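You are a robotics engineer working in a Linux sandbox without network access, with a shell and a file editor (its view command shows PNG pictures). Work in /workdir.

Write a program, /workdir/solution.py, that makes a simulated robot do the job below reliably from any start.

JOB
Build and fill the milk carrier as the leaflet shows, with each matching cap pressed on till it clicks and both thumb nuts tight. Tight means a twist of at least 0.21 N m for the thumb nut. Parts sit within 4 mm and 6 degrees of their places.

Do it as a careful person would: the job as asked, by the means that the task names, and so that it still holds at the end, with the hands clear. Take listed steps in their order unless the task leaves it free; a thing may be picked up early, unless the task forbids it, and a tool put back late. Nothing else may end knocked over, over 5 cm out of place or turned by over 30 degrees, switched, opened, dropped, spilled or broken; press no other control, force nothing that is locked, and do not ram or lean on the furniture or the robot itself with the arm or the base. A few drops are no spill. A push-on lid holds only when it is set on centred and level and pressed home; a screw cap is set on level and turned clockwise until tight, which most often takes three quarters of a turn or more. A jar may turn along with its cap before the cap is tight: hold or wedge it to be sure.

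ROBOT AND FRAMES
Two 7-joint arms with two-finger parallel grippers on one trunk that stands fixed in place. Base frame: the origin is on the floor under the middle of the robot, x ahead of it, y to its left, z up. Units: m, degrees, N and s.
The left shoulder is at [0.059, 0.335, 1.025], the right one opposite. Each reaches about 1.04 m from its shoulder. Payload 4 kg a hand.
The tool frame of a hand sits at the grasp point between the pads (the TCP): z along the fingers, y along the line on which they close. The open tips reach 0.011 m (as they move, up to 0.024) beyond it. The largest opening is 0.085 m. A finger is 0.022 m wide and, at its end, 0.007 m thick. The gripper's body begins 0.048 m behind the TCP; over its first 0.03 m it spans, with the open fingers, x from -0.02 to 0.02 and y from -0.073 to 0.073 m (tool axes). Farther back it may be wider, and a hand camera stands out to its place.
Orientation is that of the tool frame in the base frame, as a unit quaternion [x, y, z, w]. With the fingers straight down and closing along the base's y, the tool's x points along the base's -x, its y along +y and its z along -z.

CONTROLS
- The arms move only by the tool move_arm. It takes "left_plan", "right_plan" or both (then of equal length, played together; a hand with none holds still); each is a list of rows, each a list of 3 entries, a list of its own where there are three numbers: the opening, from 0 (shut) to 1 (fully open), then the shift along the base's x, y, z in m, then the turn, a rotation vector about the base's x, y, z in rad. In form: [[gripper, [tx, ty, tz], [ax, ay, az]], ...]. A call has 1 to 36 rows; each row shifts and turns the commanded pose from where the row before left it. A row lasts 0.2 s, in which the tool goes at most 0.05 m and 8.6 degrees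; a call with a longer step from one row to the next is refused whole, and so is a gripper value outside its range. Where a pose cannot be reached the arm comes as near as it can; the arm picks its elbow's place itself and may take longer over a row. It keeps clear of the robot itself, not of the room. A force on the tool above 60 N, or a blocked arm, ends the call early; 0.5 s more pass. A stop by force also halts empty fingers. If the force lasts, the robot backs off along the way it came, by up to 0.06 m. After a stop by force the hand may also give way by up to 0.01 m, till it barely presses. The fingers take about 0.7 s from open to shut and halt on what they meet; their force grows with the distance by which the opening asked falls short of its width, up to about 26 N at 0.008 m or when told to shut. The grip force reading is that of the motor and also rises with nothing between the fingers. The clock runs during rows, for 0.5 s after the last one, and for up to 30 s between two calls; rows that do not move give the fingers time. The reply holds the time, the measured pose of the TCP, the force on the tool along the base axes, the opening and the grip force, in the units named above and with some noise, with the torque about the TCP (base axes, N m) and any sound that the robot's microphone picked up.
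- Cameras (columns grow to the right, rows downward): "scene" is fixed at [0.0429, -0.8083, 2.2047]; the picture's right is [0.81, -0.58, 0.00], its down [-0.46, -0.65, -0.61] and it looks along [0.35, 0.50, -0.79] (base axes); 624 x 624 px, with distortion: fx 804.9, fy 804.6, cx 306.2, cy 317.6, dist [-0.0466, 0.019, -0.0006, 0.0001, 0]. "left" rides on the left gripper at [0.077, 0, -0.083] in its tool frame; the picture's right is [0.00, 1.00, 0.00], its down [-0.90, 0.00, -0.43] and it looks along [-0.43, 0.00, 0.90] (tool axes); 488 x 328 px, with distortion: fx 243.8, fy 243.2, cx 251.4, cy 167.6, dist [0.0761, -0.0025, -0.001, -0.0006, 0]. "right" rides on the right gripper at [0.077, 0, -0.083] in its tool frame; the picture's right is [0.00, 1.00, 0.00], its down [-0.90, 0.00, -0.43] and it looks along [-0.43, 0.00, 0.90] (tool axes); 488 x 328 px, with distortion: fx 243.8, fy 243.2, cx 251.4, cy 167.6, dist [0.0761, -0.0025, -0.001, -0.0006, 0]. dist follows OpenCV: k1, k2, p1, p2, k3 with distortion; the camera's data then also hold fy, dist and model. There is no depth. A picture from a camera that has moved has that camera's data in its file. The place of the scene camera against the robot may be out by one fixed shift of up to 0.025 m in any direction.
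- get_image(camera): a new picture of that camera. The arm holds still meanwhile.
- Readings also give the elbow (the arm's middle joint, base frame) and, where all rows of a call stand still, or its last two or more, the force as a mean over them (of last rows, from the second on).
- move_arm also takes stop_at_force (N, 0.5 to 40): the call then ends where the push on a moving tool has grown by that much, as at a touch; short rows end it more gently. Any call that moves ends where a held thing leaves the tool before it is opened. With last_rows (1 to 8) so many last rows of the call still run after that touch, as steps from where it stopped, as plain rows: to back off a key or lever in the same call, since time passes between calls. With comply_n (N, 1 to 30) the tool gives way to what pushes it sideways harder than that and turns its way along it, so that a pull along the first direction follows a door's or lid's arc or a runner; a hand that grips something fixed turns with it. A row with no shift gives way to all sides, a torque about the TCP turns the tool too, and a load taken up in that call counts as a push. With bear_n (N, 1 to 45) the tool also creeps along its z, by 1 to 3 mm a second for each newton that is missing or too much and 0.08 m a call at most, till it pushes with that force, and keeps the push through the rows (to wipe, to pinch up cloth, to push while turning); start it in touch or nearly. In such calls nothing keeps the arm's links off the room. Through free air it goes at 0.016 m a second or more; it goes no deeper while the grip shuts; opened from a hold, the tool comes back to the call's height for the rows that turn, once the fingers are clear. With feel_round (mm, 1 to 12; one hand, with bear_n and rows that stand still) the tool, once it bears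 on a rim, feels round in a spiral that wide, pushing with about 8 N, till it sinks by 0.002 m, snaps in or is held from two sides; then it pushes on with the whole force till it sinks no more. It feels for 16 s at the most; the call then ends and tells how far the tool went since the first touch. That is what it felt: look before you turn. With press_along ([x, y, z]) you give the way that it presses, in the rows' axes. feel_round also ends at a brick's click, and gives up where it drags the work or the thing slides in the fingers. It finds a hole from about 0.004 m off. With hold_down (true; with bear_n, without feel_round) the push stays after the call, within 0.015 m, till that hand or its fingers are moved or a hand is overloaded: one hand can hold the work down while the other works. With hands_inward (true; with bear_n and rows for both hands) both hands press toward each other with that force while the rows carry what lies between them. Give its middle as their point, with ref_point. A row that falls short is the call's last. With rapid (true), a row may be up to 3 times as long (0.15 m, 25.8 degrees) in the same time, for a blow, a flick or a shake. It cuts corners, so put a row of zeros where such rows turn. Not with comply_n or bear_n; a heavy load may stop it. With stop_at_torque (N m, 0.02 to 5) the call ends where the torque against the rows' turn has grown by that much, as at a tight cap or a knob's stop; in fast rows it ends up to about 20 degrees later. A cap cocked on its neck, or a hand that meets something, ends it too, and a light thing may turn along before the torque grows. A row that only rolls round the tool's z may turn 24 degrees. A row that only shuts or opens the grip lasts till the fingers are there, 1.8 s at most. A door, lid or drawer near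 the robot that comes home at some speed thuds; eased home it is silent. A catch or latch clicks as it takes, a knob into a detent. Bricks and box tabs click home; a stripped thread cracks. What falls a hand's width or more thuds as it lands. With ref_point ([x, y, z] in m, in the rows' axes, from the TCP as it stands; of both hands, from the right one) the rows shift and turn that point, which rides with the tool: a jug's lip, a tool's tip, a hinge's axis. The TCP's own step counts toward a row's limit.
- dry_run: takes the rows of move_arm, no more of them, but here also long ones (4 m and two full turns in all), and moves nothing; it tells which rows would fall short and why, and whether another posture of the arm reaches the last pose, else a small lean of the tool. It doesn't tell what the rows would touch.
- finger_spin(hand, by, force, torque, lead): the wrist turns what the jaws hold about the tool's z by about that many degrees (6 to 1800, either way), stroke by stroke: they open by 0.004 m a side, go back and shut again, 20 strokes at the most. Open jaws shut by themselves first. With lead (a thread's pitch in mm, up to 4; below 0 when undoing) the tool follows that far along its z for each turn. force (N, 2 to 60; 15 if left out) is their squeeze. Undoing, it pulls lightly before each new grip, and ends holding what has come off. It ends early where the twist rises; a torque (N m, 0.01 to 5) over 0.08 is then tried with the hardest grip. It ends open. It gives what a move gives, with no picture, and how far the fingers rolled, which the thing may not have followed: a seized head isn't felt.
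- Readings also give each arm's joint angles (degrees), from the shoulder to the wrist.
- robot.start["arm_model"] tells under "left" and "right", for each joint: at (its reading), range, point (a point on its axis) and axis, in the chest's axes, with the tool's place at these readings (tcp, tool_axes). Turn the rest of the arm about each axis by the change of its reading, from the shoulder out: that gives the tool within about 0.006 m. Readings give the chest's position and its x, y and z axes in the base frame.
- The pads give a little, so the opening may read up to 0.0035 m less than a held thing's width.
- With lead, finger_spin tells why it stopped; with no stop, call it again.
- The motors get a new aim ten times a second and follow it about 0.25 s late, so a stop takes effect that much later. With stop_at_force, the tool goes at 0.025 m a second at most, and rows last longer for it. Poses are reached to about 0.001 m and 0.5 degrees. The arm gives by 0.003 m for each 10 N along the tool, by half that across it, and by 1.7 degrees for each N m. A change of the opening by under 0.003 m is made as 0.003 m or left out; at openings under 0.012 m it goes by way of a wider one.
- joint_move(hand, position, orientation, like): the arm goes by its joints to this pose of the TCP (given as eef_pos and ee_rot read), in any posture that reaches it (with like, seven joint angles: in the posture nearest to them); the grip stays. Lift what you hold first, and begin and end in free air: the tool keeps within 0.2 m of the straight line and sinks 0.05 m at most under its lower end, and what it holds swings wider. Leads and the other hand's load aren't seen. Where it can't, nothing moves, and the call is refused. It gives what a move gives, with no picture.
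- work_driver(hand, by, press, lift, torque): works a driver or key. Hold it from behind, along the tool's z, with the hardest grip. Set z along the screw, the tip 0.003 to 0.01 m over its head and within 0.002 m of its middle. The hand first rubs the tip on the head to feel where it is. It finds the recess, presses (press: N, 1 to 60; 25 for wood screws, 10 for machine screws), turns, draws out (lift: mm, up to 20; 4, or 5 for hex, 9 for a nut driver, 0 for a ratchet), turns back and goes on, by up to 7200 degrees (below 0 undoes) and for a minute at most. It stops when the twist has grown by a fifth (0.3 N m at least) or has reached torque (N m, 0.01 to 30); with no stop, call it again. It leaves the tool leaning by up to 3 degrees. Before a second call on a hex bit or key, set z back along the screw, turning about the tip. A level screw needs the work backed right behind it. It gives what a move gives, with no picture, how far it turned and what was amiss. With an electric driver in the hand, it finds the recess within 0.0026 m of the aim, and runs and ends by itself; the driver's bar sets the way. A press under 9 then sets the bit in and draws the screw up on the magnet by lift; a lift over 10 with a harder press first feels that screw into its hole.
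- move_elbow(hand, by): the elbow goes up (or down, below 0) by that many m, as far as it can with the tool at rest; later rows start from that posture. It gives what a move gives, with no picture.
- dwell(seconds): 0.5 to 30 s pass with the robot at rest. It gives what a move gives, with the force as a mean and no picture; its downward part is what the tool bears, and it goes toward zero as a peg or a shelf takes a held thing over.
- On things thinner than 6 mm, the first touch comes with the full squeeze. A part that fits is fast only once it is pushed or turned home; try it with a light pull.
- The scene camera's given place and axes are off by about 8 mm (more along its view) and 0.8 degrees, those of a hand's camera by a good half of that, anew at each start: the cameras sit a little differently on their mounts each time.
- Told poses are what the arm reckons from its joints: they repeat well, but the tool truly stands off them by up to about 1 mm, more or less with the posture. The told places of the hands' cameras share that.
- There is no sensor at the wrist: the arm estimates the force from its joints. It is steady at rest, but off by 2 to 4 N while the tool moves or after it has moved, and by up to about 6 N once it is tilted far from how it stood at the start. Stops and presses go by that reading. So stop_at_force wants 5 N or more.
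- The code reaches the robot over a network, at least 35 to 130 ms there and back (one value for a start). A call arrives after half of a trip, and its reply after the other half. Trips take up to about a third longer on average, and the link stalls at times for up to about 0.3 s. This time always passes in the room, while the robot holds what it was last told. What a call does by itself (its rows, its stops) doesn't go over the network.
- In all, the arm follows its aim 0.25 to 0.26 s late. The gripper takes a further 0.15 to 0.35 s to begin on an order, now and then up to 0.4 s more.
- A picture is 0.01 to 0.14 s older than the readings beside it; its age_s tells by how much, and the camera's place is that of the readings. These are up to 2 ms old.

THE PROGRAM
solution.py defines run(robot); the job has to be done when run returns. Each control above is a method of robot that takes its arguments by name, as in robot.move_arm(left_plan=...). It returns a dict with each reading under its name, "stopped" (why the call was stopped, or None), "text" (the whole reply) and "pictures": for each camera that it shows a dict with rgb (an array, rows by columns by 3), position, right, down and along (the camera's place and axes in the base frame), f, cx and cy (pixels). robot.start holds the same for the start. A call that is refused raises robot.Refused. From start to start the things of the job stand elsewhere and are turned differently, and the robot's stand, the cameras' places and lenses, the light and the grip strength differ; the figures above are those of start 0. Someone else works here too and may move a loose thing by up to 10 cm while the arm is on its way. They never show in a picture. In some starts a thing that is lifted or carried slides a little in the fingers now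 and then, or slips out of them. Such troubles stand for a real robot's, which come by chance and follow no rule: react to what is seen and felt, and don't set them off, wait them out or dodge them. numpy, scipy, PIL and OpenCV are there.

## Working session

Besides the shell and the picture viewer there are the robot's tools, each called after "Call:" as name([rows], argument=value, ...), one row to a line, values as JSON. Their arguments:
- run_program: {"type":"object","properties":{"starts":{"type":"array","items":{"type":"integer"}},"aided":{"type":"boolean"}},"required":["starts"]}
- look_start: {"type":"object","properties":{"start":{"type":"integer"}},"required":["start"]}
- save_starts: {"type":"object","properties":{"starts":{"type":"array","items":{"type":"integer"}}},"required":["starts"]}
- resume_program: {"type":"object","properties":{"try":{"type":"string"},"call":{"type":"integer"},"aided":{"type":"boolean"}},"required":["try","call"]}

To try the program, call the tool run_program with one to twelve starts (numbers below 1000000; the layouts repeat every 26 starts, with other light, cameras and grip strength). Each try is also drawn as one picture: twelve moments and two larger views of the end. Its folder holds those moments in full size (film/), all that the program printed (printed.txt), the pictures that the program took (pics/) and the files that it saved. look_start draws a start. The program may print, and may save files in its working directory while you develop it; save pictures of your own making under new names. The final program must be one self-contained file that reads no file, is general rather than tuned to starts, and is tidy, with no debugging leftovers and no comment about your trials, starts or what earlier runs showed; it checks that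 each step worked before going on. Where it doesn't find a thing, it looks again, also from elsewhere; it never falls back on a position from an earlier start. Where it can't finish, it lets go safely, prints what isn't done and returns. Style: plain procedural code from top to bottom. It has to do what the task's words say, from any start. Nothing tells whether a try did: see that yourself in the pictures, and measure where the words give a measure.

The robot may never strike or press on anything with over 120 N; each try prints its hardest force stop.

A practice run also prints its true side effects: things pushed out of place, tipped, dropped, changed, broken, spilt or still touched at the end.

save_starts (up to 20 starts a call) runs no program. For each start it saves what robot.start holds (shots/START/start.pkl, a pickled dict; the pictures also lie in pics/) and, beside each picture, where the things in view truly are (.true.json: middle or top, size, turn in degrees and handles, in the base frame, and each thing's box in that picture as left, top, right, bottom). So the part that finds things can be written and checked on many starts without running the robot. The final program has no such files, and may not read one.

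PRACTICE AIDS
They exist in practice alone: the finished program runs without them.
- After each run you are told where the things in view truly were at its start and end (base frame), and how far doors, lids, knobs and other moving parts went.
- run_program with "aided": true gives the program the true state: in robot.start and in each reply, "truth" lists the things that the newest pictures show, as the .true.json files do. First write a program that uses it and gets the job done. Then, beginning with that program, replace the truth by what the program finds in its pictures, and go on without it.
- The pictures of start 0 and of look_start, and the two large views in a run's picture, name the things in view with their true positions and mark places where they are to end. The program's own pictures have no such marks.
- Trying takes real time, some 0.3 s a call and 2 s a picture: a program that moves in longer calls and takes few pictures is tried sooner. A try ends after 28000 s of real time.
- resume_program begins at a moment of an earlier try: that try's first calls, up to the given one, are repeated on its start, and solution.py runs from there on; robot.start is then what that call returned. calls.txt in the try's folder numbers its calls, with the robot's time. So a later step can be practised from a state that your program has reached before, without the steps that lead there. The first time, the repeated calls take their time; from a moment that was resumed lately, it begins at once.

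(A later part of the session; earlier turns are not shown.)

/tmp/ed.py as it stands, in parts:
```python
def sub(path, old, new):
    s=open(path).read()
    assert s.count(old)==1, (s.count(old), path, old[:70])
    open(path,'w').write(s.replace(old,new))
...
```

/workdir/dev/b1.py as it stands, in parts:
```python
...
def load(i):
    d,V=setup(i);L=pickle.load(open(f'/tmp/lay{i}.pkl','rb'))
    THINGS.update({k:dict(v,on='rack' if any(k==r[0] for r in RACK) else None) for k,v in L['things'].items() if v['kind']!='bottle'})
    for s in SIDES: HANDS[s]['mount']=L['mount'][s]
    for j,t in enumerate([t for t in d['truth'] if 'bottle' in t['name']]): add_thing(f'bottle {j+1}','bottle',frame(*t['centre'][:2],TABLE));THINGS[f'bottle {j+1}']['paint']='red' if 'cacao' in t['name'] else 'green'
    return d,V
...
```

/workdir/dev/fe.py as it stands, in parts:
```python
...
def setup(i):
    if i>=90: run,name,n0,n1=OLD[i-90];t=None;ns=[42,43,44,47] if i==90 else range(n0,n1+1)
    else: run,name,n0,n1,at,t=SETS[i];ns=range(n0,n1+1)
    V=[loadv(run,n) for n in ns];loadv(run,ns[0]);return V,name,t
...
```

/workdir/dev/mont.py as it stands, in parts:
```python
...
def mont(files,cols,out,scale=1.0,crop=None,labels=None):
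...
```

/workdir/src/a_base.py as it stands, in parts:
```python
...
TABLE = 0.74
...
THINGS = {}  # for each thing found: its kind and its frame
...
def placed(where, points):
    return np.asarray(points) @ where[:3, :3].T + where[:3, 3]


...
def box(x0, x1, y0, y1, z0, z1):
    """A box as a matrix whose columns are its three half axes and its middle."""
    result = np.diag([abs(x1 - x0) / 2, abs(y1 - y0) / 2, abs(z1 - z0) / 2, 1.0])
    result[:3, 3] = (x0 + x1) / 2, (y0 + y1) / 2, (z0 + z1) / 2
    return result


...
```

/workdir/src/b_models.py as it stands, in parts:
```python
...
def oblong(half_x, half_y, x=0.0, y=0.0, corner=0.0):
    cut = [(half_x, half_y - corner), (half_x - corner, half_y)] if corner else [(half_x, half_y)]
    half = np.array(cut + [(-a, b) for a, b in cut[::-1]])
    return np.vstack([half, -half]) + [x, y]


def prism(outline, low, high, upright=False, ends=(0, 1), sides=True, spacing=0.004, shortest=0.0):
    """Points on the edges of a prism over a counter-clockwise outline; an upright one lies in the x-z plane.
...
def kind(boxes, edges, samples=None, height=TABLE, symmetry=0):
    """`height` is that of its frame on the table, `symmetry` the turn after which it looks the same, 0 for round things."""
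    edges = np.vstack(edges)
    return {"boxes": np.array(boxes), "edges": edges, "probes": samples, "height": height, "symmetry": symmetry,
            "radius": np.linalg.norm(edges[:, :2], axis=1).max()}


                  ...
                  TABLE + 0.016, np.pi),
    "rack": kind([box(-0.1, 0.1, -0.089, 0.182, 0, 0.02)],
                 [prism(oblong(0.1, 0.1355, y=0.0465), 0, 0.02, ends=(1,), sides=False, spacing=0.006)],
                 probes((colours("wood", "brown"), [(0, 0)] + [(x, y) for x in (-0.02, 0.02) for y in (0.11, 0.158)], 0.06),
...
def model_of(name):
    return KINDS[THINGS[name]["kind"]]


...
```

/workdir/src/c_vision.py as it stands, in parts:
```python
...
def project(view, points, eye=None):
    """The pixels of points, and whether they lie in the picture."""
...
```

```bash
cd /workdir; cat src/g_build.py; cat dev/hooks.py dev/wrapper.py dev/make.py
```

```text
# ---------------------------------------------------------------- building

TAPS = [(0, 0), (0, 0.8), (0, -0.8), (1.3, 0), (-1.3, 0), (0, 1.6), (0, -1.6), (1.3, 0.8), (-1.3, -0.8), (1.3, -0.8), (-1.3, 0.8),
        (2.6, 0), (-2.6, 0), (0, 2.4), (0, -2.4)]
TIGHT = 0.3


def held_at(side):
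    return THINGS[HANDS[side]["holds"]]["at"]


def steer(side, where):
    """Bring the held part to this frame, going by the arm's readings."""
    for _ in range(4):
        now = held_at(side)
        shift, turn = where[:3, 3] - now[:3, 3], apart(now, where)[1]
        if np.linalg.norm(shift * [1, 1, 0.3]) < 0.00045 and turn < 0.45 * DEG:
            return
        aim, step = HANDS[side]["aim"], where @ np.linalg.inv(now) if turn > 0.3 * DEG else frame(*shift)
        share = 1.0 if np.linalg.norm(shift) > 0.002 else 0.6
        if move(side, aim + share * (aim_at(side, step @ frame_of(aim)) - aim), step=0.004, turn=3 * DEG, stop_at_force=8):
            return


def line_up(side, base, where):
    """Hold the part at this frame on the base, going by what the camera sees of both. Returns whether the carrier is where it was."""
    views = [snap(side)]
    look_at_load(side, views[0])
    if not locate("floor", views):
        find_again("floor")
        return False
    if base != "floor":
        locate(base, views, (0.002,))
    steer(side, THINGS[base]["at"] @ where)
    return True


def height_over(side, seat):
    return held_at(side)[2, 3] - seat[2, 3]


def lower(side, seat, height, force=8):
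    """Lower the held part to this height over its seat. Returns the height that it came to."""
    move(side, HANDS[side]["aim"] - UP * (height_over(side, seat) - height), step=0.004, rest=1, stop_at_force=force)
    check_held(side)
    return height_over(side, seat)


def tap_in(side, seat, goal, slack):
    """Lower the held part to a height over its seat, and feel for the way by light taps where it catches."""
    caught, tap = lower(side, seat, goal - 0.001), 0
    while caught > goal + slack:
        if tap == len(TAPS):
            return False
        move(side, HANDS[side]["aim"] + 0.003 * UP, step=0.003)
        steer(side, seat @ frame(*np.array(TAPS[tap]) / 1000, caught + 0.002))
        height = lower(side, seat, goal - 0.001, 8 if tap else 14)
        caught, tap = (height, 0) if height < caught - 0.0025 else (caught, tap + 1)
    return True


def push_home(side, seat):
    """Push the held part down into its seat. It may have slid down in the fingers, so it is in once it has passed the last place where it can catch."""
    if not tap_in(side, seat, 0.0, {"end board": 0.006, "nut": 0.008, "bar": 0.012}.get(THINGS[HANDS[side]["holds"]]["kind"], 0.024)):
        return False
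    lower(side, seat, -0.012, 10)
    return True


def press_on(side, seat):
    """Set the held cap on its bottle and press it. Returns whether it clicked."""
    clicks = STATE["clicks"]
    lower(side, seat, -0.004)
    if STATE["clicks"] == clicks:
        lower(side, seat, -0.02, 35)
    return STATE["clicks"] > clicks


def spin(side, name, degrees, torque):
    """Turn the nut between the fingers. Returns whether the twist rose to the torque."""
    HANDS[side].update(holds=None, opening=0.042)
    reply = take_reply(STATE["robot"].finger_spin(hand=side, by=degrees, force=15, torque=torque, lead=1.0))
    HANDS[side]["aim"] = read_pose(side)
    height = (np.linalg.inv(THINGS["floor"]["at"]) @ THINGS[name]["at"])[2, 3]
    THINGS[name]["at"] = frame(z=-min(reply["fingers rolled"] / 360000, height - 0.176)) @ THINGS[name]["at"]
    return "torque asked" in str(reply["stopped"])


def tighten(name):
    """Run a started nut down and make it tight."""
    where = THINGS[name]["at"]
    chosen = plan("nut", where, [[where]], boxes_but(name, "floor"), (0,))
    if not chosen:
        raise Trouble("a thumb nut is out of reach")
    side = chosen["side"]
    HANDS[side]["hold"] = chosen["hold"]
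    travel(side, pose_of(side, backed(where @ chosen["grip"], HOVER)), 0.042)
    if not locate("floor", [snap(side)]):
        raise Trouble("the carrier is not where it was")
    move(side, aim_at(side, THINGS[name]["at"] @ chosen["grip"] @ frame(z=-0.002)), step=0.005, rest=1, stop_at_force=8)
    tight = any(spin(side, name, 1080, TIGHT) for _ in range(3))
    let_go(side)
    if not tight:
        raise Trouble("a thumb nut did not come tight")


def insert(side, base, way):
    """Lead the held part along its way on the base and make it fast. Returns whether it got there."""
    of_kind = THINGS[HANDS[side]["holds"]]["kind"]
    travel(side, holding_at(side, THINGS[base]["at"] @ way[0]))
    if not line_up(side, base, way[0]):
        return False
    for where in way[1:-1]:
        move(side, holding_at(side, THINGS[base]["at"] @ where), step=0.004, turn=4 * DEG, stop_at_force=8)
        check_held(side)
        if not line_up(side, base, where):
            return False
    if of_kind == "short divider":
        if not (tap_in(side, THINGS[base]["at"] @ way[-1], 0.046, 0.008) and line_up(side, base, way[-1] @ frame(z=0.045))):
            return False
    return (press_on if of_kind == "cap" else push_home)(side, THINGS[base]["at"] @ way[-1])


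def withdraw(side, base, way):
    """Lift the held part back along its way."""
    for where in THINGS[base]["at"] @ way[-2::-1]:
        if where[2, 3] > held_at(side)[2, 3]:
            move(side, HANDS[side]["aim"] + UP * (where - held_at(side))[2, 3], step=0.004, stop_at_force=25)
            move(side, holding_at(side, where), step=0.004, turn=4 * DEG, stop_at_force=8)
    check_held(side)


def is_at(name, where):
    """Whether a thing is at this frame, as nearly as the leaflet asks."""
    step = np.linalg.inv(where) @ THINGS[name]["at"]
    symmetry = model_of(name)["symmetry"]
    return max(np.linalg.norm(step[:2, 3]), abs(step[2, 3])) < 0.004 and (not symmetry or abs(wrapped(yaw_of(step), symmetry)) < 5 * DEG)


def bring(name, side, base, way):
    """Put the held part in its place, let it go and look at it. Returns whether it went in; if not, it is put back."""
    of_kind = THINGS[name]["kind"]
    for _ in range(2):
        if insert(side, base, way):
            THINGS[name].update(on="floor", at=THINGS[base]["at"] @ way[-1])
            if of_kind == "nut":
                spin(side, name, 900, 0.08)
            let_go(side)
            views = [snap(side)]
            locate("floor", views)
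            if not (locate(name, views, (0.003,)) and is_at(name, THINGS[base]["at"] @ way[-1])):
                find_settled(name, views)
            return True
        withdraw(side, base, way)
    put_down(side, HANDS[side]["source"])
    return False


def seat_part(of_kind, seat, paint=None, base="floor"):
    """Bring a part of this kind, and of this colour, to its seat on the base."""
    for _ in range(10):
        names = [name for name, thing in THINGS.items() if thing["kind"] == of_kind and thing["on"] != "floor" and thing.get("paint") == paint]
        where, went_in = THINGS[base]["at"], False
        options = [(plan_seating(of_kind, THINGS[name]["at"], [seat], where, boxes_but(name)), name) for name in names]
        chosen, name = max(options, key=lambda option: option[0]["merit"] if option[0] else -np.inf)
        try:
            if chosen:
                went_in = take(name, chosen) and bring(name, chosen["side"], base, np.linalg.inv(where) @ chosen["way"])
            elif of_kind == "bar" and not plan(of_kind, THINGS[name]["at"], [[THINGS[name]["at"]]], boxes_but(name)):
                draw_in(name, boxes_but(name))
            else:
                set_aside(name, THINGS["floor"]["at"], seats=[np.linalg.inv(THINGS["floor"]["at"]) @ where @ seat])
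        except Dropped as dropped:
            recover(*dropped.args)
            went_in = of_kind not in ("cap", "nut")
        if went_in:
            THINGS[name]["on"] = "floor" if is_at(name, THINGS[base]["at"] @ seat) else None
        if THINGS[name]["on"] == "floor":
            return
    raise Trouble(f"the {of_kind} could not be seated")


def steps():
    """The leaflet's steps after the floor, in their order."""
    for of_kind in ("end board", "long divider", "side board", "short divider", "block"):
        for seat in SEATS[of_kind]:
            yield of_kind, seat
    for x, y, paint in BOTTLE_SEATS:
        yield "bottle", frame(x, y), paint
    for name in named("bottle"):
        yield "cap", frame(z=0.128), THINGS[name]["paint"], name
    for of_kind in ("bar", "nut"):
        for seat in SEATS[of_kind]:
            yield of_kind, seat


def build():
    """Do the steps that are left. Both nuts are started before either is tightened, so that the bar stays level."""
    for step in itertools.islice(steps(), len(members("floor")) - 1, None):
        seat_part(*step)
    first, second = sorted(named("nut"), key=lambda name: apart(tool("left"), THINGS[name]["at"])[0])
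    for name in (first, second, first):
        tighten(name)


def clear_hands():
    """Put back what a hand still holds, and draw both hands back."""
    for side in sorted(SIDES, key=lambda side: not HANDS[side]["holds"]):
        try:
            if HANDS[side]["holds"]:
                put_down(side, HANDS[side]["source"])
            park(side)
        except Dropped as dropped:
            recover(*dropped.args)
            park(side)


def give_up(reason):
    """Lower what is still held until it rests, let it go and tell what is left to do."""
    for side, hand in HANDS.items():
        if hand["holds"]:
            move(side, hand["aim"] + UP * (TABLE - hand["aim"][2]), step=0.004, stop_at_force=8)
            let_go(side)
        if hand["aim"][2] < 1.05:
            move(side, within_reach(side, hand["aim"] + UP * (1.05 - hand["aim"][2])), step=0.005, stop_at_force=8)
    seated = [THINGS[name]["kind"] for name in members("floor")[1:]]
    left = [f"{len(seats) - seated.count(of_kind)} x {of_kind}" for of_kind, seats in SEATS.items() if seated.count(of_kind) < len(seats)]
    print(f"Not finished: {reason}. Not in place: {', '.join(left) or 'nothing'}. The thumb nuts are not known to be tight.")


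def run(robot):
    begin(robot)
    reason, done = None, False
    for _ in range(4):
        try:
            if "survey" in STATE:
                clear_hands()
                complete(STATE["survey"])
            else:
                survey()
            if not done:
                make_room()
                build()
                done = True
            return clear_hands()
        except (Trouble, robot.Refused) as trouble:
            reason = trouble
    if not done:
        give_up(reason)
# development hooks, exec'd after src in the same namespace
import time,pickle,os,sys,traceback
np.set_printoptions(precision=4,suppress=True,linewidth=200)
LOG=open('log.txt','w',buffering=1)
MINWALL=[9];CALLS=[0];PICS=[0];VIEWS=[]
def log(*a): print(f"[{CALLS[0]} t{STATE['reply'].get('clock',0):.0f} p{PICS[0]}]",*a,file=LOG)
def r3(x,n=1): return np.round(np.asarray(x,float),n).tolist()
def fr(f): return f"{r3(f[:3,3]*1000)} rot{r3(Rotation.from_matrix(f[:3,:3]).as_rotvec()/DEG)}"
class Spy:
    def __init__(s,r): s._r=r;s.start=r.start;s.Refused=r.Refused
    def __getattr__(s,n):
        f=getattr(s._r,n)
        def g(**k):
            t=time.time();rep=f(**k);CALLS[0]+=1
            if n=='get_image': PICS[0]+=1
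            elif n=='dry_run': pass
            else:
                opts={a:b for a,b in k.items() if 'plan' not in a};sides=[h for h in SIDES if h+'_plan' in k or k.get('hand')==h]
                extra={a:b for a,b in rep.items() if not a.startswith(('left','right','chest')) and a not in('text','pictures','truth','clock','stopped')}
                for h in sides:
                    w=''
                    if 'table' in THINGS: w=-placed(np.linalg.inv(THINGS['table']['at']),rep[h+'_elbow'])[1];MINWALL[0]=min(MINWALL[0],w);w=f"wall {w:.2f}"
                    print(f"   [{CALLS[0]} t{rep['clock']:.0f}] {n} {h} {len(k.get(h+'_plan',[]))} {opts} pos{r3(np.array(rep[h+'_eef_pos'])*1000)} F{r3(rep[h+'_ft_force'])} op{rep[h+'_opening']*1000:.1f} j{[round(a) for a in rep[h+'_joint angles']]} ez{rep[h+'_elbow'][2]:.2f} {w} {(rep['stopped'] or '')[:75]} {({a:b for a,b in extra.items() if not a.startswith('stopped')}) or ''}",file=LOG)
            if 'truth' in rep: STATE['truth']=rep['truth']
            return rep
        return g
def overlay(v,names=None,z=2):
    im=cv2.resize(np.clip(v['image'][:,:,::-1]*1.2,0,255).astype(np.uint8),None,fx=z,fy=z,interpolation=cv2.INTER_CUBIC)
    for n in names or THINGS:
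        s=trace(v,n,0.001)
        if not s: continue
        pl,w=peaks(s,np.zeros(len(s['pixels'])),1.5)
        for p,a,b in zip(s['pixels'],pl,w):
            cv2.circle(im,tuple((((p+.5)*z-.5)*16).astype(int).tolist()),14,(0,255,0) if b>.3 and abs(a)<.8 else (255,0,255),-1,cv2.LINE_AA,4)
    return im
def state(full=False):
    import copy
    return copy.deepcopy({'things':THINGS,'hands':{s:dict(h,hold=h['hold'] and tuple(h['hold'])) for s,h in HANDS.items()},'state':{k:v for k,v in STATE.items() if k not in('robot','reply') and (full or k!='survey')},'calls':CALLS[0],'pics':PICS[0]})
def checkpoint(tag=''):
    os.makedirs('ck',exist_ok=True);pickle.dump(state(True),open(f'ck/{CALLS[0]}.pkl','wb'));log('CHECKPOINT',CALLS[0],tag)
def restore(robot,path):
    c=pickle.load(open(path,'rb'));STATE.clear();STATE.update(c['state'],robot=robot,reply=robot.start);THINGS.clear();THINGS.update(c['things']);HANDS.update({s:dict(h,hold=h.get('hold') and Hold(*h['hold'])) for s,h in c['hands'].items()});CALLS[0]=c['calls'];PICS[0]=c['pics']
_snap=snap
def snap(camera):
    v=_snap(camera);v['n']=PICS[0];os.makedirs('v',exist_ok=True)
    pickle.dump((dict(v,image=v['image'].astype(np.uint8)),state()),open(f"v/{PICS[0]}.pkl",'wb'));return v
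def wrap(name,before=None,after=None):
    if name not in globals(): return
    f=globals()[name]
    def g(*a,**k):
        c=before(*a,**k) if before else None;t=time.process_time()
        r=f(*a,**k)
        if after: after(r,c,time.process_time()-t,*a,**k)
        return r
    globals()[name]=g
def _al(r,c,t,name,views,span,*a,**k):
    if a and len(a[0])==1: return
    if name!='trial' and len(views)<4 and STATE.get('ceiling')==CRUISE: log('align',name,[v.get('n') for v in views],span,'share %.2f'%r[0],'sig',r3(r[1]*1000,2),'d',fr(np.linalg.inv(c)@THINGS[name]['at']))
wrap('align',lambda name,*a,**k:THINGS[name]['at'].copy(),_al)
wrap('search',None,lambda r,c,t,k,n,*a,**kw:log('search',k,n,[r3(w[:2,3]*1000,0) for w in r],'%.1fs'%t))
wrap('plan',None,lambda r,c,t,n,*a,**kw:CPU.update(plan=CPU.get('plan',0)+t))
CPU={}
wrap('take',lambda n,r:log('TAKE',n,r['side'],round(r['merit']*1000,1),'grip',fr(r['grip']),'to',fr(r['way'][-1])),lambda r,*a:log('took',r))
wrap('set_aside',lambda n,*a,**k:log('SET ASIDE',n),lambda *a,**k:checkpoint_here('aside'))
wrap('find_again',lambda n,*a:log('FIND AGAIN',n))
wrap('shift_floor',lambda g:log('SLIDE',fr(g)))
wrap('route',None,lambda r,c,t,*a:log('route %.1fs'%t) if t>1.5 else 0)
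wrap('calibrate',None,lambda r,c,t,*a:log('mounts',[r3(HANDS[s]['mount']*1000) for s in SIDES]))
def truth_errors():
    out=[]
    for t in STATE.get('truth',STATE['robot'].start.get('truth',[])):
        for key,k in (('floor','floor'),('end b','end board'),('side b','side board'),('long','long divider'),('short','short divider'),('block','block'),('bottle','bottle'),('bar','bar'),('nut','nut')):
            if key in t['name']:
                c=[(placed(T['at'],[0,0.003 if k=='end board' else 0,0])[:2]-t['centre'][:2])*1000 for T in THINGS.values() if T['kind']==k]
                out.append(round(float(min(np.linalg.norm(c,axis=1))),1) if c else None)
    return out

def checkpoint_here(tag=''):
    take_reply(STATE['robot'].dwell(seconds=0.5));checkpoint(tag)
def guarded(f,*a):
    try: f(*a);return True
    except Exception:
        print('CRASH',traceback.format_exc()[-80:]);open("trace.txt","a").write(traceback.format_exc())
        try: checkpoint_here('failed');snap('scene')
        except Exception: pass
wrap('seat_part',lambda k,s,*a:log('SEAT',k,fr(s)),lambda r,c,t,k,*a:checkpoint_here('seated '+k))
wrap('lower',None,lambda r,c,t,side,seat,*a:log('part',fr(np.linalg.inv(seat)@held_at(side))))
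wrap('steer',None,lambda r,c,t,side,w:log('steered',fr(np.linalg.inv(w)@held_at(side))))

def _ll(r,c,t,side,view):
    d=np.linalg.inv(c)@HANDS[side]['grip']
    if np.abs(d-np.eye(4)).max()>1e-6: log('SLID',HANDS[side]['holds'],fr(d))
wrap('look_at_load',lambda side,v:HANDS[side]['grip'].copy(),_ll)

def _rec(name,side):
    log('DROPPED',name,fr(THINGS[name]['at']),'floor',fr(THINGS['floor']['at']),STATE['reply'].get('heard'));print('DROP',name,CALLS[0],'z',round((THINGS[name]['at'][2,3]-TABLE)*1000));checkpoint_here('dropped');snap('scene')
wrap('recover',_rec)
wrap('withdraw',lambda *a:(log('WITHDRAW'),print('WD',CALLS[0])))
wrap('find_again',lambda n,*a:print('FA',n,CALLS[0]))
wrap('find_settled',lambda n,*a:(log('FIND SETTLED',n),print('FS',n,CALLS[0])),lambda r,c,t,n,*a:log('settled',fr(THINGS[n]['at']),'%.0fs'%t))
wrap('put_down',lambda s,w:log('PUT DOWN',fr(w)))
wrap('survey',None,lambda *a:checkpoint_here('survey'))
wrap('make_room',None,lambda *a:checkpoint_here('room'))
wrap('tighten',None,lambda r,c,t,n:log('TIGHT',n))
def _tr(s,*a):
    Exception.__init__(s,*a)
    if type(s) in (Trouble,Blocked):
        print('TROUBLE',CALLS[0],str(a[0])[:70]);log('TROUBLE',a[0]);open('trace.txt','a').write(''.join(traceback.format_stack()[-14:]));checkpoint('trouble')
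Trouble.__init__=_tr
_run=run
def run(robot):
    robot=Spy(robot)
    if robot.start.get('clock',0)>1:
        begin(robot);restore(robot,open('/workdir/dev/resume.txt').read().strip());globals()['begin']=lambda r:None
        STATE.setdefault('clicks',0);STATE.setdefault('wall',THINGS['table']['at'])
        _ch=clear_hands
        def first(): globals()['clear_hands']=_ch
        globals()['clear_hands']=first
        if len(members('floor'))>1: globals()['make_room']=lambda:None
    guarded(_run,robot)
    print(CALLS,PICS,round(time.process_time()),'wall',round(MINWALL[0],2))
import sys,glob,re
parts=[open(f).read().strip('\n') for f in sorted(glob.glob('/workdir/src/*.py'))]
text='\n\n\n'.join(parts)+'\n'
if len(sys.argv)>1:
    text+='\n\n'+open('/workdir/dev/hooks.py').read()+'\n'+open('/workdir/dev/wrapper.py').read()
    for extra in sys.argv[2:]: text+='\n'+open(extra).read()
open('/workdir/solution.py','w').write(text)
print(len(text.splitlines()),'lines')
```

```bash
cd /workdir; ls dev; cat dev/fd.sh dev/fd.py dev/sets.py dev/inject.py dev/x4.py
```

```text
__pycache__
b1.py
b2.py
b3.py
b4.py
c1.py
c2.py
cal0.pkl
data.py
e1.py
e10.py
e11.py
e12.py
e13.py
e14.py
e15.py
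e16.py
e17.py
e18.py
e19.py
e2.py
e20.py
e21.py
e22.py
e23.py
e24.py
e25.py
e26.py
e27.py
e28.py
e29.py
e3.py
e4.py
e5.py
e6.py
e7.py
e8.py
e9.py
ed.py
f2.py
f3.py
fd.py
fd.sh
fe.py
feas.py
fit.py
head.py
hooks.py
inject.py
lg.sh
lib.py
m1.png
m2.png
make.py
mont.py
off.py
ov.py
p1.py
p2.py
raw.py
resume.txt
routes.py
sets.py
show.py
sim.py
sim2.sh
slid.py
survey_data.py
t1.py
t2.py
t3.py
vis.py
wrapper.py
x1.py
x2.py
x3.py
x4.py
#!/bin/bash
# fd.sh "a b c" "d e f": two finder batches at once, then a montage
cd /workdir; export OMP_NUM_THREADS=1
python3 dev/fd.py $1 > /tmp/f0.txt 2>&1 &
python3 dev/fd.py $2 > /tmp/f1.txt 2>&1
wait; cat /tmp/f0.txt /tmp/f1.txt | sed 's/\.0\b//g; s/np.float64//' | cut -c1-140
python3 -c "
import sys,cv2;sys.path.insert(0,'dev');from mont import mont
k='$1 $2'.split();mont([cv2.imread(f'/tmp/fd/{i}.png') for i in k],6,'/tmp/m.png',1,labels=k)"
import sys;exec(open('/workdir/dev/fe.py').read())
def crop(v,name):
    c=project(v,placed(THINGS[name]['at'],model_of(name)['edges'][:,:3].mean(0)))[0]
    r=int(np.clip(1.3*244*np.ptp(model_of(name)['edges'][:,:3],axis=0).max()/2/np.linalg.norm(eye_of(v)[:3,3]-THINGS[name]['at'][:3,3]),22,110));z=max(1,round(130/r))
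    im=cv2.copyMakeBorder(overlay(v,[name],z),*[r*z]*4,0);x,y=(np.clip(c,0,[487,327])*z).astype(int)
    return cv2.resize(im[y:y+2*r*z,x:x+2*r*z],(230,230))
M=[];wrap('likeliest',None,lambda r,c,t,n,v,f:M.append((len(f),round(r[1],3))))
LOG=open('/dev/null','w')
def prior(i,name):
    # put things dropped earlier in the same run where they were found
    run=SETS[i][0] if i<90 else OLD[i-90][0]
    for j in ([k for k in range(i) if SETS[k][0]==run] if i<90 else [90+k for k in range(len(OLD)) if OLD[k][0]==run and OLD[k][2]<OLD[i-90][2]]):
        if os.path.exists(f'/tmp/fd/{j}.pkl'): n,at=pickle.load(open(f'/tmp/fd/{j}.pkl','rb'));THINGS[n]['at']=at
os.makedirs('/tmp/fd',exist_ok=True)
if sys.argv[0].endswith('fd.py'):
  for i in map(int,ARG):
    V,name,t=setup(i);prior(i,name);mid=np.array([*THINGS[name]['at'][:2,3],TABLE+.03]);t0=time.process_time();M.clear()
    ok=examine(name,V,mid,0.16);at=THINGS[name]['at'];B=boxes_of([name]);c=np.einsum('bij,kj->bki',B[:,:3],np.array(list(itertools.product((-1,1),(-1,1),(-1,1),(1,))))).reshape(-1,3)
    print(i,name,ok,M,'%.0fs'%(time.process_time()-t0),'tilt',round(np.degrees(np.arccos(np.clip(at[2,2],-1,1)))),t and t['tilt'],'err',t and r3(((c.min(0)+c.max(0))/2-t['centre'])*1000,0),'low',r3((lowest_of(B)-TABLE)*1000),flush=True)
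    if ok: pickle.dump((name,at),open(f'/tmp/fd/{i}.pkl','wb'))
    cv2.imwrite(f'/tmp/fd/{i}.png',crop(V[min(3,len(V)-1)],name))
import sys,glob;ARG=sys.argv[1:];exec(open('/workdir/dev/off.py').read())
def all_sets(pattern='03[2-9]*'):
    out=[]
    for d in sorted(glob.glob('/workdir/runs/'+pattern),key=lambda s:(s.split('_start')[0],int(s.split('start')[1]))):
        for f in sorted(glob.glob(d+'/set*.pkl'),key=lambda s:int(s.split('set')[-1][:-4])): out.append((os.path.basename(d),*pickle.load(open(f,'rb'))))
    return out
SETS=all_sets()
if __name__=='__main__':
    ims=[];labels=[]
    for i,(run,name,n0,n1,at,t) in enumerate(SETS):
        v=loadv(run,min(n0+int(ARG[0]),n1));c=project(v,np.array(t['centre'] if t and t['centre'][2]>.7 else [*at[:2,3],TABLE]))[0];r=85 if THINGS[name]['kind'] not in('cap','nut') else 70
        im=cv2.copyMakeBorder(np.clip(v['image'][:,:,::-1]*1.3,0,255).astype(np.uint8),r,r,r,r,0);x,y=np.clip(c,0,[487,327]).astype(int)
        ims.append(cv2.resize(im[y:y+2*r,x:x+2*r],(200,200),interpolation=cv2.INTER_CUBIC));labels.append(f"{i} {name} s{run.split('start')[1]}")
    mont(ims,7,'/tmp/m.png',1,labels=labels)
# deliberate releases during carries, to practise the recovery
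INJ={'due':False}
def release_on(side,path,rows):
    hand=HANDS[side];rows=min(rows,len(path)-1);full=np.vstack([hand['aim'],path[:rows+3]]);plan_=rows_for(side,full)
    w=max(hand['hold'].width+0.005,0.0125)
    for r in plan_[rows-1:]: r[0]=w/WIDEST
    take_reply(STATE['robot'].move_arm(**{side+'_plan':plan_}));hand['aim']=read_pose(side);name=hand['holds']
    THINGS[name]['at']=frame_of(full[min(rows+1,len(full)-1)])@hand['grip'];hand['holds']=None;hand['opening']=w
    raise Dropped(name,side)
_follow=follow
def follow(side,path):
    if INJ['due'] and HANDS[side]['holds']:
        INJ['due']=False;release_on(side,path,int(INJDICE.integers(3,13)))
    return _follow(side,path)
INJDICE=np.random.default_rng(0)
def seed_from(robot):
    global INJDICE
    INJDICE=np.random.default_rng(int(abs(robot.start['pictures']['scene']['position'][0])*1e6))
KEY={'end board':'end b','side board':'side b','long divider':'long','short divider':'short','block':'block','bottle':'bottle','nut':'nut','bar':'bar'}
class Enough(Exception): pass
OUT=[]
def record(name,side):
    at=THINGS[name]['at'];k=THINGS[name]['kind'];let_go(side);n0=PICS[0]+1;snap(side);STATE['ceiling']=TABLE+(0.22 if k=='end board' else 0.16)
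    V=look_around(np.array([*at[:2,3],TABLE+0.03]),0.3 if k not in ('cap','nut') else 0.24,((0,14),(90,-17),(0,43),(-90,-17),(0,-15)));STATE['ceiling']=CRUISE
    n1=PICS[0];snap('scene')
    ts=[t for t in STATE.get('truth',[]) if KEY.get(k,'zz') in t['name'] and not any(np.linalg.norm(THINGS[o]['at'][:2,3]-t['centre'][:2])<0.012 and t['tilt']<5 for o in named(k) if o!=name)]
    t=min(ts,key=lambda t:np.linalg.norm(np.array(t['centre'][:2])-at[:2,3])) if ts else None
    log('SET',name,n0,n1,fr(at),t);OUT.append((name.replace(' ',''),round((at[2,3]-TABLE)*1000),t and (round(t['tilt']),round((t['centre'][2]-TABLE)*1000))))
    pickle.dump((name,n0,n1,at,t),open(f'set{n0}.pkl','wb'))
    THINGS[name]['at']=frame(*(t['centre'] if t else at[:,3])[:2],TABLE,yaw_of(at))
def recover(name,side):
    record(name,side);raise Enough
_seat=seat_part
def seat_part(*a):
    INJ['due']=len(members('floor'))-1==VICTIM;_seat(*a)
def _run(robot):
    global VICTIM
    seed_from(robot);begin(robot);survey();VICTIM=int(INJDICE.choice([0,0,1,1,2,2,3,4,5,5,6]))
    try: make_room();build()
    except Enough: pass
    for k in [str(INJDICE.choice(['cap','nut'])),str(INJDICE.choice(['block','bottle'])),str(INJDICE.choice(['cap','nut','bar']))]:
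        try:
            name=max(named(k),key=lambda n:-THINGS[n]['at'][1,3]-9*any(o[0]==n.replace(' ','') for o in OUT));F=THINGS['floor']['at']
            c=plan_seating(k,THINGS[name]['at'],SEATS[k],F,boxes_but(name))
            if c and take(name,c): INJ['due']=True;travel(c['side'],holding_at(c['side'],c['way'][0]))
        except Dropped as d: record(*d.args)
        except Trouble: break
    print(OUT)
In -45 layouts left arm reaches floor only at full stretch (paths between must be reach-checked).
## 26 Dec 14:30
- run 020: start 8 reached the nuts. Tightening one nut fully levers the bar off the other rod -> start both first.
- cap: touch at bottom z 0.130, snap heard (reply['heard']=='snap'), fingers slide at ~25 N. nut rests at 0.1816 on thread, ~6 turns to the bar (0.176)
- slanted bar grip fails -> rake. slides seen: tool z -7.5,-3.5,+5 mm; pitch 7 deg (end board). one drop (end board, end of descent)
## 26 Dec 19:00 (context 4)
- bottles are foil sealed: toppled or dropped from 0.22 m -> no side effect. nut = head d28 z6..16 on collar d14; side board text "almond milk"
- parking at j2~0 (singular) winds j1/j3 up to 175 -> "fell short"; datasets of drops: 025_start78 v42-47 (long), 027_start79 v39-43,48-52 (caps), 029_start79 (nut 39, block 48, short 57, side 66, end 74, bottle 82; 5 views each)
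```

```bash
cd /workdir; cat dev/sim.py dev/sim2.sh dev/off.py dev/ed.py dev/lg.sh; ls runs | tail -30
```

```text
# kinematic simulator: python3 dev/sim.py first last [seed]
import sys
ARGS=sys.argv[1:];__name__='sim'
exec(open('/workdir/dev/b1.py').read())
import traceback
NOTES=[];COUNT={};REAL={k:globals()[k] for k in ('tool','reading','read_pose')}
def tool(side): return frame_of(HANDS[side]['aim'])
def reading(side,name): return np.array(HANDS[side]['opening']) if name=='opening' else np.zeros(7)
def read_pose(side): return HANDS[side]['aim'].copy()
def play(paths,**o):
    for side,path in paths.items():
        hand=HANDS[side];fine=np.vstack([path[0],between(path,0.01,4*DEG)])
        r=reach(side,fine).min()
        if r<-0.008 and len(paths)==1 and COUNT.get('live'): NOTES.append(f"reach{r*1000:.0f}:{COUNT.get('now')}")
        if COUNT.get('live') and hand['opening']>0 or hand['holds']:
            g=room(fine,hand_boxes(hand['hold'].width if hand['holds'] else hand['opening']),boxes_but(hand['holds'],COUNT.get('now'),'floor')).min()
            if g<-0.0015: NOTES.append(f"hit{g*1000:.0f}:{COUNT.get('now')}")
        hand['aim']=path[-1]
        if hand['holds']: THINGS[hand['holds']]['at']=tool(side)@hand['grip']
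    COUNT['rows']=COUNT.get('rows',0)+max(map(len,paths.values()))
def snap(c): return {}
def locate(*a): return True
def refresh(v): return False
def look_at_load(*a): pass
def is_held(s): return True
def elbow_room(s): return 1
def mind_elbow(s): pass
def press_on(side,seat): lower(side,seat,0);return True
def push_home(side,seat): lower(side,seat,0);return True
def spin(side,name,*a): HANDS[side].update(holds=None,opening=0.042);THINGS[name]['at']=frame(z=-0.002)@THINGS[name]['at'];return True
def wrap(name,before):
    f=globals()[name]
    def g(*a,**k): before(*a,**k);return f(*a,**k)
    globals()[name]=g
def _take(n,c):
    COUNT['now']=n
    if c['merit']<0.004: NOTES.append(f"low{c['merit']*1000:.0f}:{n}")
    if c['hold'].turns==(90,): NOTES.append('across')
wrap('take',_take)
wrap('set_aside',lambda n,*a,**k:NOTES.append('A'+str(k.get('depth',''))+':'+n.replace(' ','')))
wrap('shift_floor',lambda *a:NOTES.append('F'))
wrap('tighten',lambda n:COUNT.update(now=n))
_cs=choose_slide
def choose_slide(*a):
    COUNT['now']='bar 1';r=_cs(*a)
    if r: NOTES.append('rake' if r[-1] else 'PUSH')
    return r
_lr=low_route;ROUTES=[]
def low_route(side,goal):
    t=time.process_time();r=_lr(side,goal);COUNT['lrt']=max(COUNT.get('lrt',0),time.process_time()-t)
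    if r is None: NOTES.append('HIGH:'+HANDS[side]['holds'].replace(' ',''))
    else:
        g=HANDS[side]['grip'];p=evenly(r,0.016);ROUTES.append((HANDS[side]['holds'],frames_of(p)@g,lowest(p,g@model_of(HANDS[side]['holds'])['boxes'])-TABLE,{n:dict(t) for n,t in THINGS.items()}))
    return r
def scatter(seed):
    rng=np.random.default_rng(seed);T=THINGS['table']['at']
    for n in rng.permutation(loose_things())[:int(ARGS[3]) if len(ARGS)>3 else 2]:
        old=THINGS[n]['at']
        for _ in range(100):
            d=rng.uniform(0.04,0.1)*np.exp(2j*np.pi*rng.random())
            THINGS[n]['at']=frame(d.real,d.imag)@old@frame(yaw=rng.uniform(-.4,.4))
            b=np.linalg.inv(T)@boxes_of([n])[0]
            if gaps(boxes_of([n])[None],np.concatenate([boxes_but(n,'table'),boxes_of(['table'])[:1]]))[0]>0.015 and b[0,3]-abs(b[0,:3]).sum()>0.02 and b[0,3]<0.42 and min(np.linalg.norm((THINGS[n]['at'][:3,3]-HANDS[s]['shoulder'])[:2]) for s in SIDES)<max(0.8,min(np.linalg.norm((old[:3,3]-HANDS[s]['shoulder'])[:2]) for s in SIDES)): break
        else: THINGS[n]['at']=old
def start(i,seed=None):
    fake={k:globals()[k] for k in REAL};globals().update(REAL);d,V=load(i);globals().update(fake);NOTES.clear();COUNT.clear()
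    m=THINGS['floor']['at'][:3,3];T=THINGS['table']['at']
    STATE.update(ceiling=CRUISE,survey=[v for v in V if v['tag']=='survey'],wall=T,sides=[s for s in SIDES if np.linalg.norm(m-HANDS[s]['shoulder'])<0.92] or by_distance(m)[:1])
    choose_parking(T)
    for s in SIDES: HANDS[s].update(aim=parking(s),opening=0.0)
    for t in THINGS.values(): t.setdefault('on',None)
    for n in named('cap'):
        if not THINGS[n].get('paint'): THINGS[n]['paint']='red' if [THINGS[m].get('paint') for m in named('cap')].count('red')<2 else 'green'
    if seed is not None: scatter(seed*100+i)
    COUNT['live']=True
if ARGS and ARGS[0]!='-':
  for i in ([int(a) for a in ARGS[0].split(',')] if ',' in ARGS[0] else range(int(ARGS[0]),26,int(ARGS[1]))):
    t=time.process_time();start(i,int(ARGS[2]) if len(ARGS)>2 else None);res='ok'
    for attempt in range(2):
        try:
            if attempt: clear_hands()
            make_room();NOTES.append('|');build();clear_hands();break
        except Trouble as e:
            res='TROUBLE';NOTES.append(f'<{e} @{COUNT.get("now")} {[f.name for f in traceback.extract_tb(sys.exc_info()[2])][-4:]}>')
            pickle.dump((THINGS,{s:dict(h,hold=None) for s,h in HANDS.items()}),open(f'/tmp/simfail{i}.pkl','wb'))
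    print(i,res,f"{time.process_time()-t:.0f}s lr{COUNT.get('lrt',0):.1f}",' '.join(dict.fromkeys(NOTES)),flush=True)
#!/bin/bash
cd /workdir; export OMP_NUM_THREADS=1
python3 dev/sim.py 0 2 $@ > /tmp/s0.txt 2>&1 &
python3 dev/sim.py 1 2 $@ > /tmp/s1.txt 2>&1
wait
cat /tmp/s0.txt /tmp/s1.txt | sort -n | cut -c1-420 | tail -40
import sys,os;sys.path.insert(0,'/workdir/dev');os.chdir('/tmp')
exec(open('/workdir/dev/head.py').read())
from mont import mont
class R0: start={}
def ck(run,n): restore(R0,f'/workdir/runs/{run}/ck/{n}.pkl')
def loadv(run,n):
    v,c=pickle.load(open(f'/workdir/runs/{run}/v/{n}.pkl','rb'));v['image']=v['image'].astype(np.float32);THINGS.clear();THINGS.update(c['things']);HANDS.update({s:dict(h,hold=h.get('hold') and Hold(*h['hold'])) for s,h in c['hands'].items()});STATE.update(c['state']);STATE['reply']={};return v
def top(extra=(),s=900):
    T=np.linalg.inv(THINGS['table']['at']);im=np.full((int(.62*s),int(1.2*s),3),60,np.uint8)
    def draw(B,col):
        for b in B:
            c=(T@b@np.array(list(itertools.product((-1,1),(-1,1),(-1,1),(1,)))).T).T
            cv2.polylines(im,[cv2.convexHull(np.c_[-c[:,1]*s+20,(.6-c[:,0])*s].astype(np.int32))],True,col,1)
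    for n,t in THINGS.items(): draw(boxes_of([n])[:4] if t['kind'] in LOOSE else boxes_of([n]),{'red':(0,0,255),'green':(0,255,0)}.get(t.get('paint'),(255,255,255)))
    for B,col in extra: draw(B,col)
    return im
def fix_old():
    for t in THINGS.values(): t.setdefault('on','floor' if t.get('seated') else None)
_lv=loadv
def loadv(run,n): v=_lv(run,n);fix_old();return v
_ck=ck
def ck(run,n): _ck(run,n);fix_old()
def sub(path, old, new):
    s=open(path).read()
    assert s.count(old)==1, (s.count(old), path, old[:70])
    open(path,'w').write(s.replace(old,new))
def between(path, first, last, new):
    """replace from the start of `first` up to (not including) `last`; last None = end of file"""
    s=open(path).read()
    assert s.count(first)==1, (s.count(first), first)
    i=s.index(first); j=len(s) if last is None else s.index(last,i)
    open(path,'w').write(s[:i]+new+s[j:])
A,B,C,D,E,F,G=['/workdir/src/'+n+'.py' for n in 'a_base b_models c_vision d_plan e_look f_handle g_build'.split()]
#!/bin/bash
# lg.sh RUN FROM TO [all]: compact log between calls
f=/workdir/runs/$1/log.txt
awk -v a=$2 -v b=$3 '{n=$1; gsub(/[^0-9]/,"",n); if ($0 ~ /^ *\[[0-9]+ t/) cur=n+0} cur>=a && cur<=b' $f | { if [ -z "$4" ]; then grep -v "^   \[" ; else cat; fi; } | sed 's/move_arm //; s/stop_at_force/saf/; s/ez1.*wall ...../ /; s/(.* hand): the force.*//; s/sig \[[^]]*\] //; s/, /,/g; s/-0\.0\b/0/g; s/\.0\b//g' | cut -c1-170
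013_start25
013_start34
020_start0
020_start15
020_start8
024_start60
025_start78
025_start79
025_start81
025_start82
025_start83
025_start84
026_start82
027_start79
028_start79
029_start79
030_start78
031_start8
031_start81
031_start82
032_start0
032_start1
032_start10
032_start12
032_start15
032_start2
032_start3
032_start4
032_start5
032_start9
```

```bash
cd /workdir; cat dev/fe.py; cp -r src bak/src_033pre; python3 - <<'E'
exec(open('/workdir/dev/ed.py').read())
sub(B,'kind([box(-0.1, 0.1, -0.089, 0.182, 0, 0.02)],\n                 [prism(oblong(0.1, 0.1355, y=0.0465), 0, 0.02,','kind([box(-0.1, 0.1, -0.089, 0.182, 0, 0.018)],\n                 [prism(oblong(0.1, 0.1355, y=0.0465), 0, 0.018,')
E
timeout 560 dev/fd.sh "1 2 4 5 7 8 10 11 12 14 15 16" "18 19 20 22 23 25 26 27 29 30 31"
```

```text
__name__='x';exec(open('/workdir/dev/sets.py').read())
OLD=[('025_start78','long divider',42,47),('029_start79','end board 1',74,78),('029_start79','side board 1',66,70),('029_start79','short divider 1',57,61),
 ('029_start79','nut 1',39,43),('029_start79','block 1',48,52),('029_start79','bottle 2',82,86),('027_start79','cap 1',39,43),('027_start79','cap 2',48,52)]
def setup(i):
    if i>=90: run,name,n0,n1=OLD[i-90];t=None;ns=[42,43,44,47] if i==90 else range(n0,n1+1)
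    else: run,name,n0,n1,at,t=SETS[i];ns=range(n0,n1+1)
    V=[loadv(run,n) for n in ns];loadv(run,ns[0]);return V,name,t
if sys.argv[0].endswith('fe.py'):
  ims=[]
  for i in map(int,ARG):
    V,name,t=setup(i);known=boxes_but(name);mid=np.array([*THINGS[name]['at'][:2,3],TABLE+.03]);t0=time.process_time()
    V=[with_depths(v,known) for v in V];E=stray_edges(V,mid,0.15,known);print(i,name,len(E),'%.0fs'%(time.process_time()-t0))
    for v in V[3:4]:
        im=cv2.resize(np.clip(v['image'][:230,70:420,::-1]*1.2,0,255).astype(np.uint8),None,fx=1.3,fy=1.3)
        for k,e in enumerate(E):
            p=((project(v,e)[0]-[70,0]+.5)*1.3-.5).round().astype(int);cv2.line(im,tuple(p[0].tolist()),tuple(p[1].tolist()),(0,255,0) if k<12 else (255,255,0) if k<24 else (255,0,255),1)
        ims.append(im)
  mont(ims,3,'/tmp/m.png',1)
1 nut 2 True [(30100, (0.202))] 20s tilt 180 180 err [1, 0, 0] low 0
2 block 2 True [(39458, (0.235))] 34s tilt 17 17 err [0, -0, -1] low 0
4 nut 2 True [(30100, (0.148))] 26s tilt 180 None err None low -0
5 nut 1 False [(30100, (0))] 24s tilt 0 38 err [-20, 77, 796] low 57.7
7 nut 1 False [(30100, (0.055))] 21s tilt 0 38 err [-15, 73, 105] low 106.8
8 cap 2 True [(30100, (0.19))] 20s tilt 180 None err None low 0
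10 nut 2 True [(30100, (0.249))] 23s tilt 180 180 err [0, 1, 0] low -0
11 bottle 4 False [(30100, (0.008))] 33s tilt 0 0 err [5, 2, 96] low 96.4
12 bar 1 True [(3036, (0.457))] 23s tilt 0 0 err [0, 0, 0] low 0
14 cap 3 True [(30100, (0.183))] 22s tilt 180 None err None low 0
15 bottle 3 False [(30100, (0.006))] 35s tilt 0 0 err [10, 16, 24] low 24
16 bar 1 True [(796, (0.367))] 26s tilt 90 0 err [-1, -0, 1] low -0
18 cap 1 True [(30100, (0.181))] 21s tilt 180 None err None low 0
19 bottle 4 False [(30100, (0.019))] 31s tilt 0 0 err [3, -1, 105] low 105.1
20 cap 4 True [(30100, (0.156))] 21s tilt 180 None err None low 0
22 cap 3 True [(30100, (0.175))] 22s tilt 180 None err None low 0
23 block 2 True [(33780, (0.209))] 28s tilt 90 90 err [4, 0, -1] low 0
25 nut 1 False [(30100, (0))] 20s tilt 0 None err None low 121.7
26 bottle 1 False [(30100, (0.006))] 33s tilt 0 0 err [7, 17, 33] low 32.8
27 bar 1 True [(2580, (0.359))] 25s tilt 90 0 err [-0, -1, 1] low 0
29 cap 1 True [(30100, (0.203))] 22s tilt 180 None err None low 0
30 bottle 1 False [(30100, (0.004))] 28s tilt 0 0 err [12, -0, 24] low 24
31 nut 1 True [(30100, (0.188))] 27s tilt 180 None err None low -0
```

View /tmp/m.png

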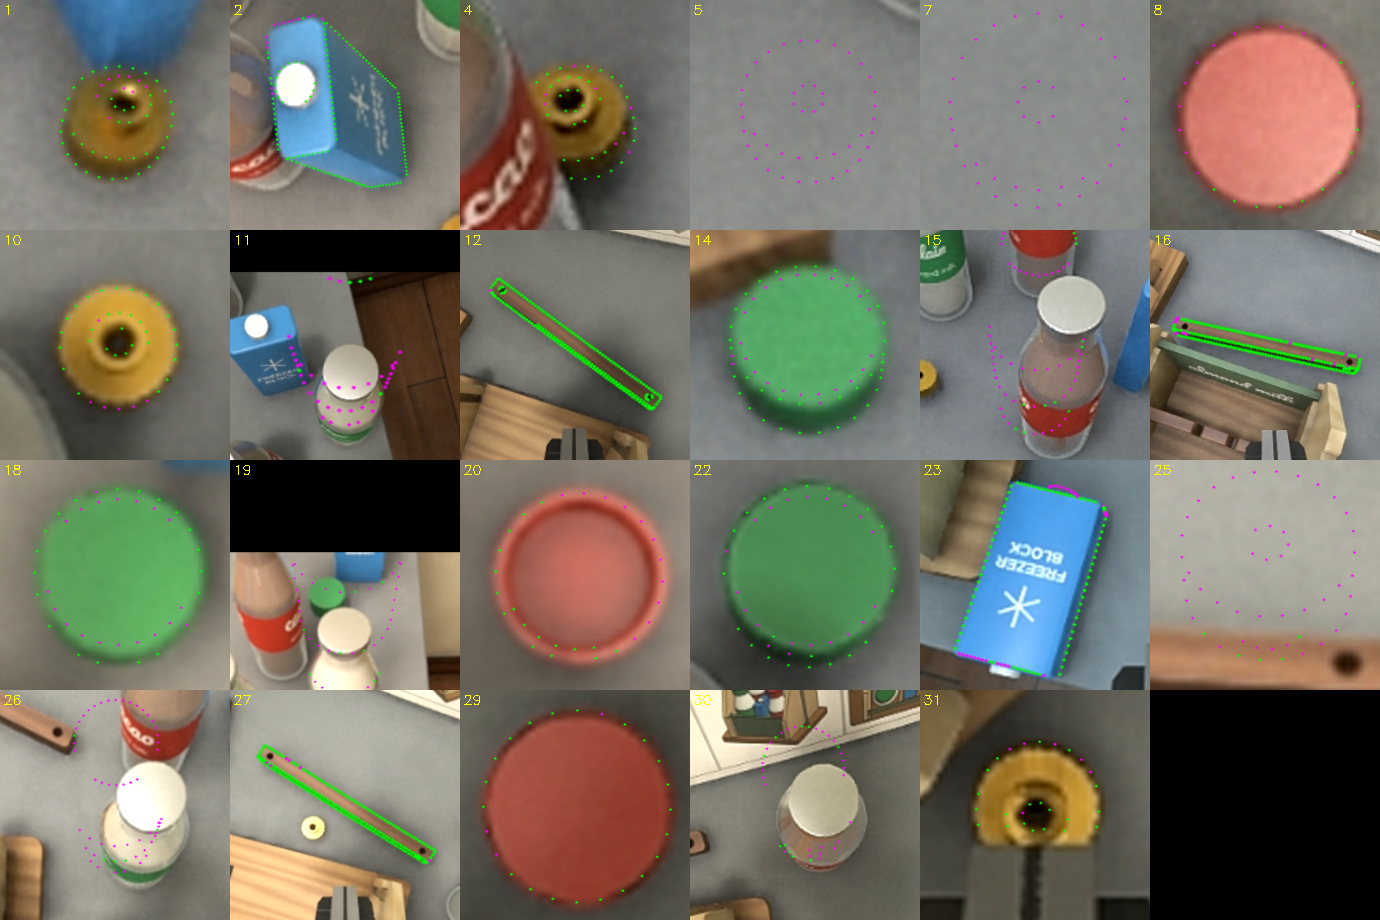

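```bash
cd /workdir; cat > /tmp/t.py <<'E'
import sys;sys.argv=['x'];exec(open('/workdir/dev/fd.py').read())
ims=[]
for i,ks in ((20,(1,3)),(3,(1,2,3,4)),(96,(1,2)),(7,(1,2,3,4))):
    V,name,t=setup(i)
    if os.path.exists(f'/tmp/fd/{i}.pkl'): at=pickle.load(open(f'/tmp/fd/{i}.pkl','rb'))[1];c=placed(at,model_of(name)['edges'][:,:3].mean(0))
    else: c=np.array(t['centre']) if t else THINGS[name]['at'][:3,3]*[1,1,0]+[0,0,TABLE]
    print(i,name,t and t['centre'],THINGS[name]['at'][:3,3])
    for k in ks:
        v=V[min(k,len(V)-1)];p=project(v,c)[0];r=30 if i in(20,7) else 90
        im=cv2.copyMakeBorder(np.clip(v['image'][:,:,::-1]*1.2,0,255).astype(np.uint8),r,r,r,r,0);x,y=np.clip(p,0,[487,327]).astype(int)
        ims.append(cv2.resize(im[y:y+2*r,x:x+2*r],(330,330),interpolation=cv2.INTER_CUBIC))
mont(ims,4,'/tmp/m.png',1)
E
python3 /tmp/t.py
```

```text
20 cap 4 None [0.6556 0.2552 0.8271]
3 side board 1 [0.75, 0.237, 0.763] [0.7431 0.2412 0.7938]
96 bottle 2 None [ 0.805  -0.3257  0.7645]
7 nut 1 [0.672, -0.329, 0.75] [ 0.6568 -0.256   0.8468]
```

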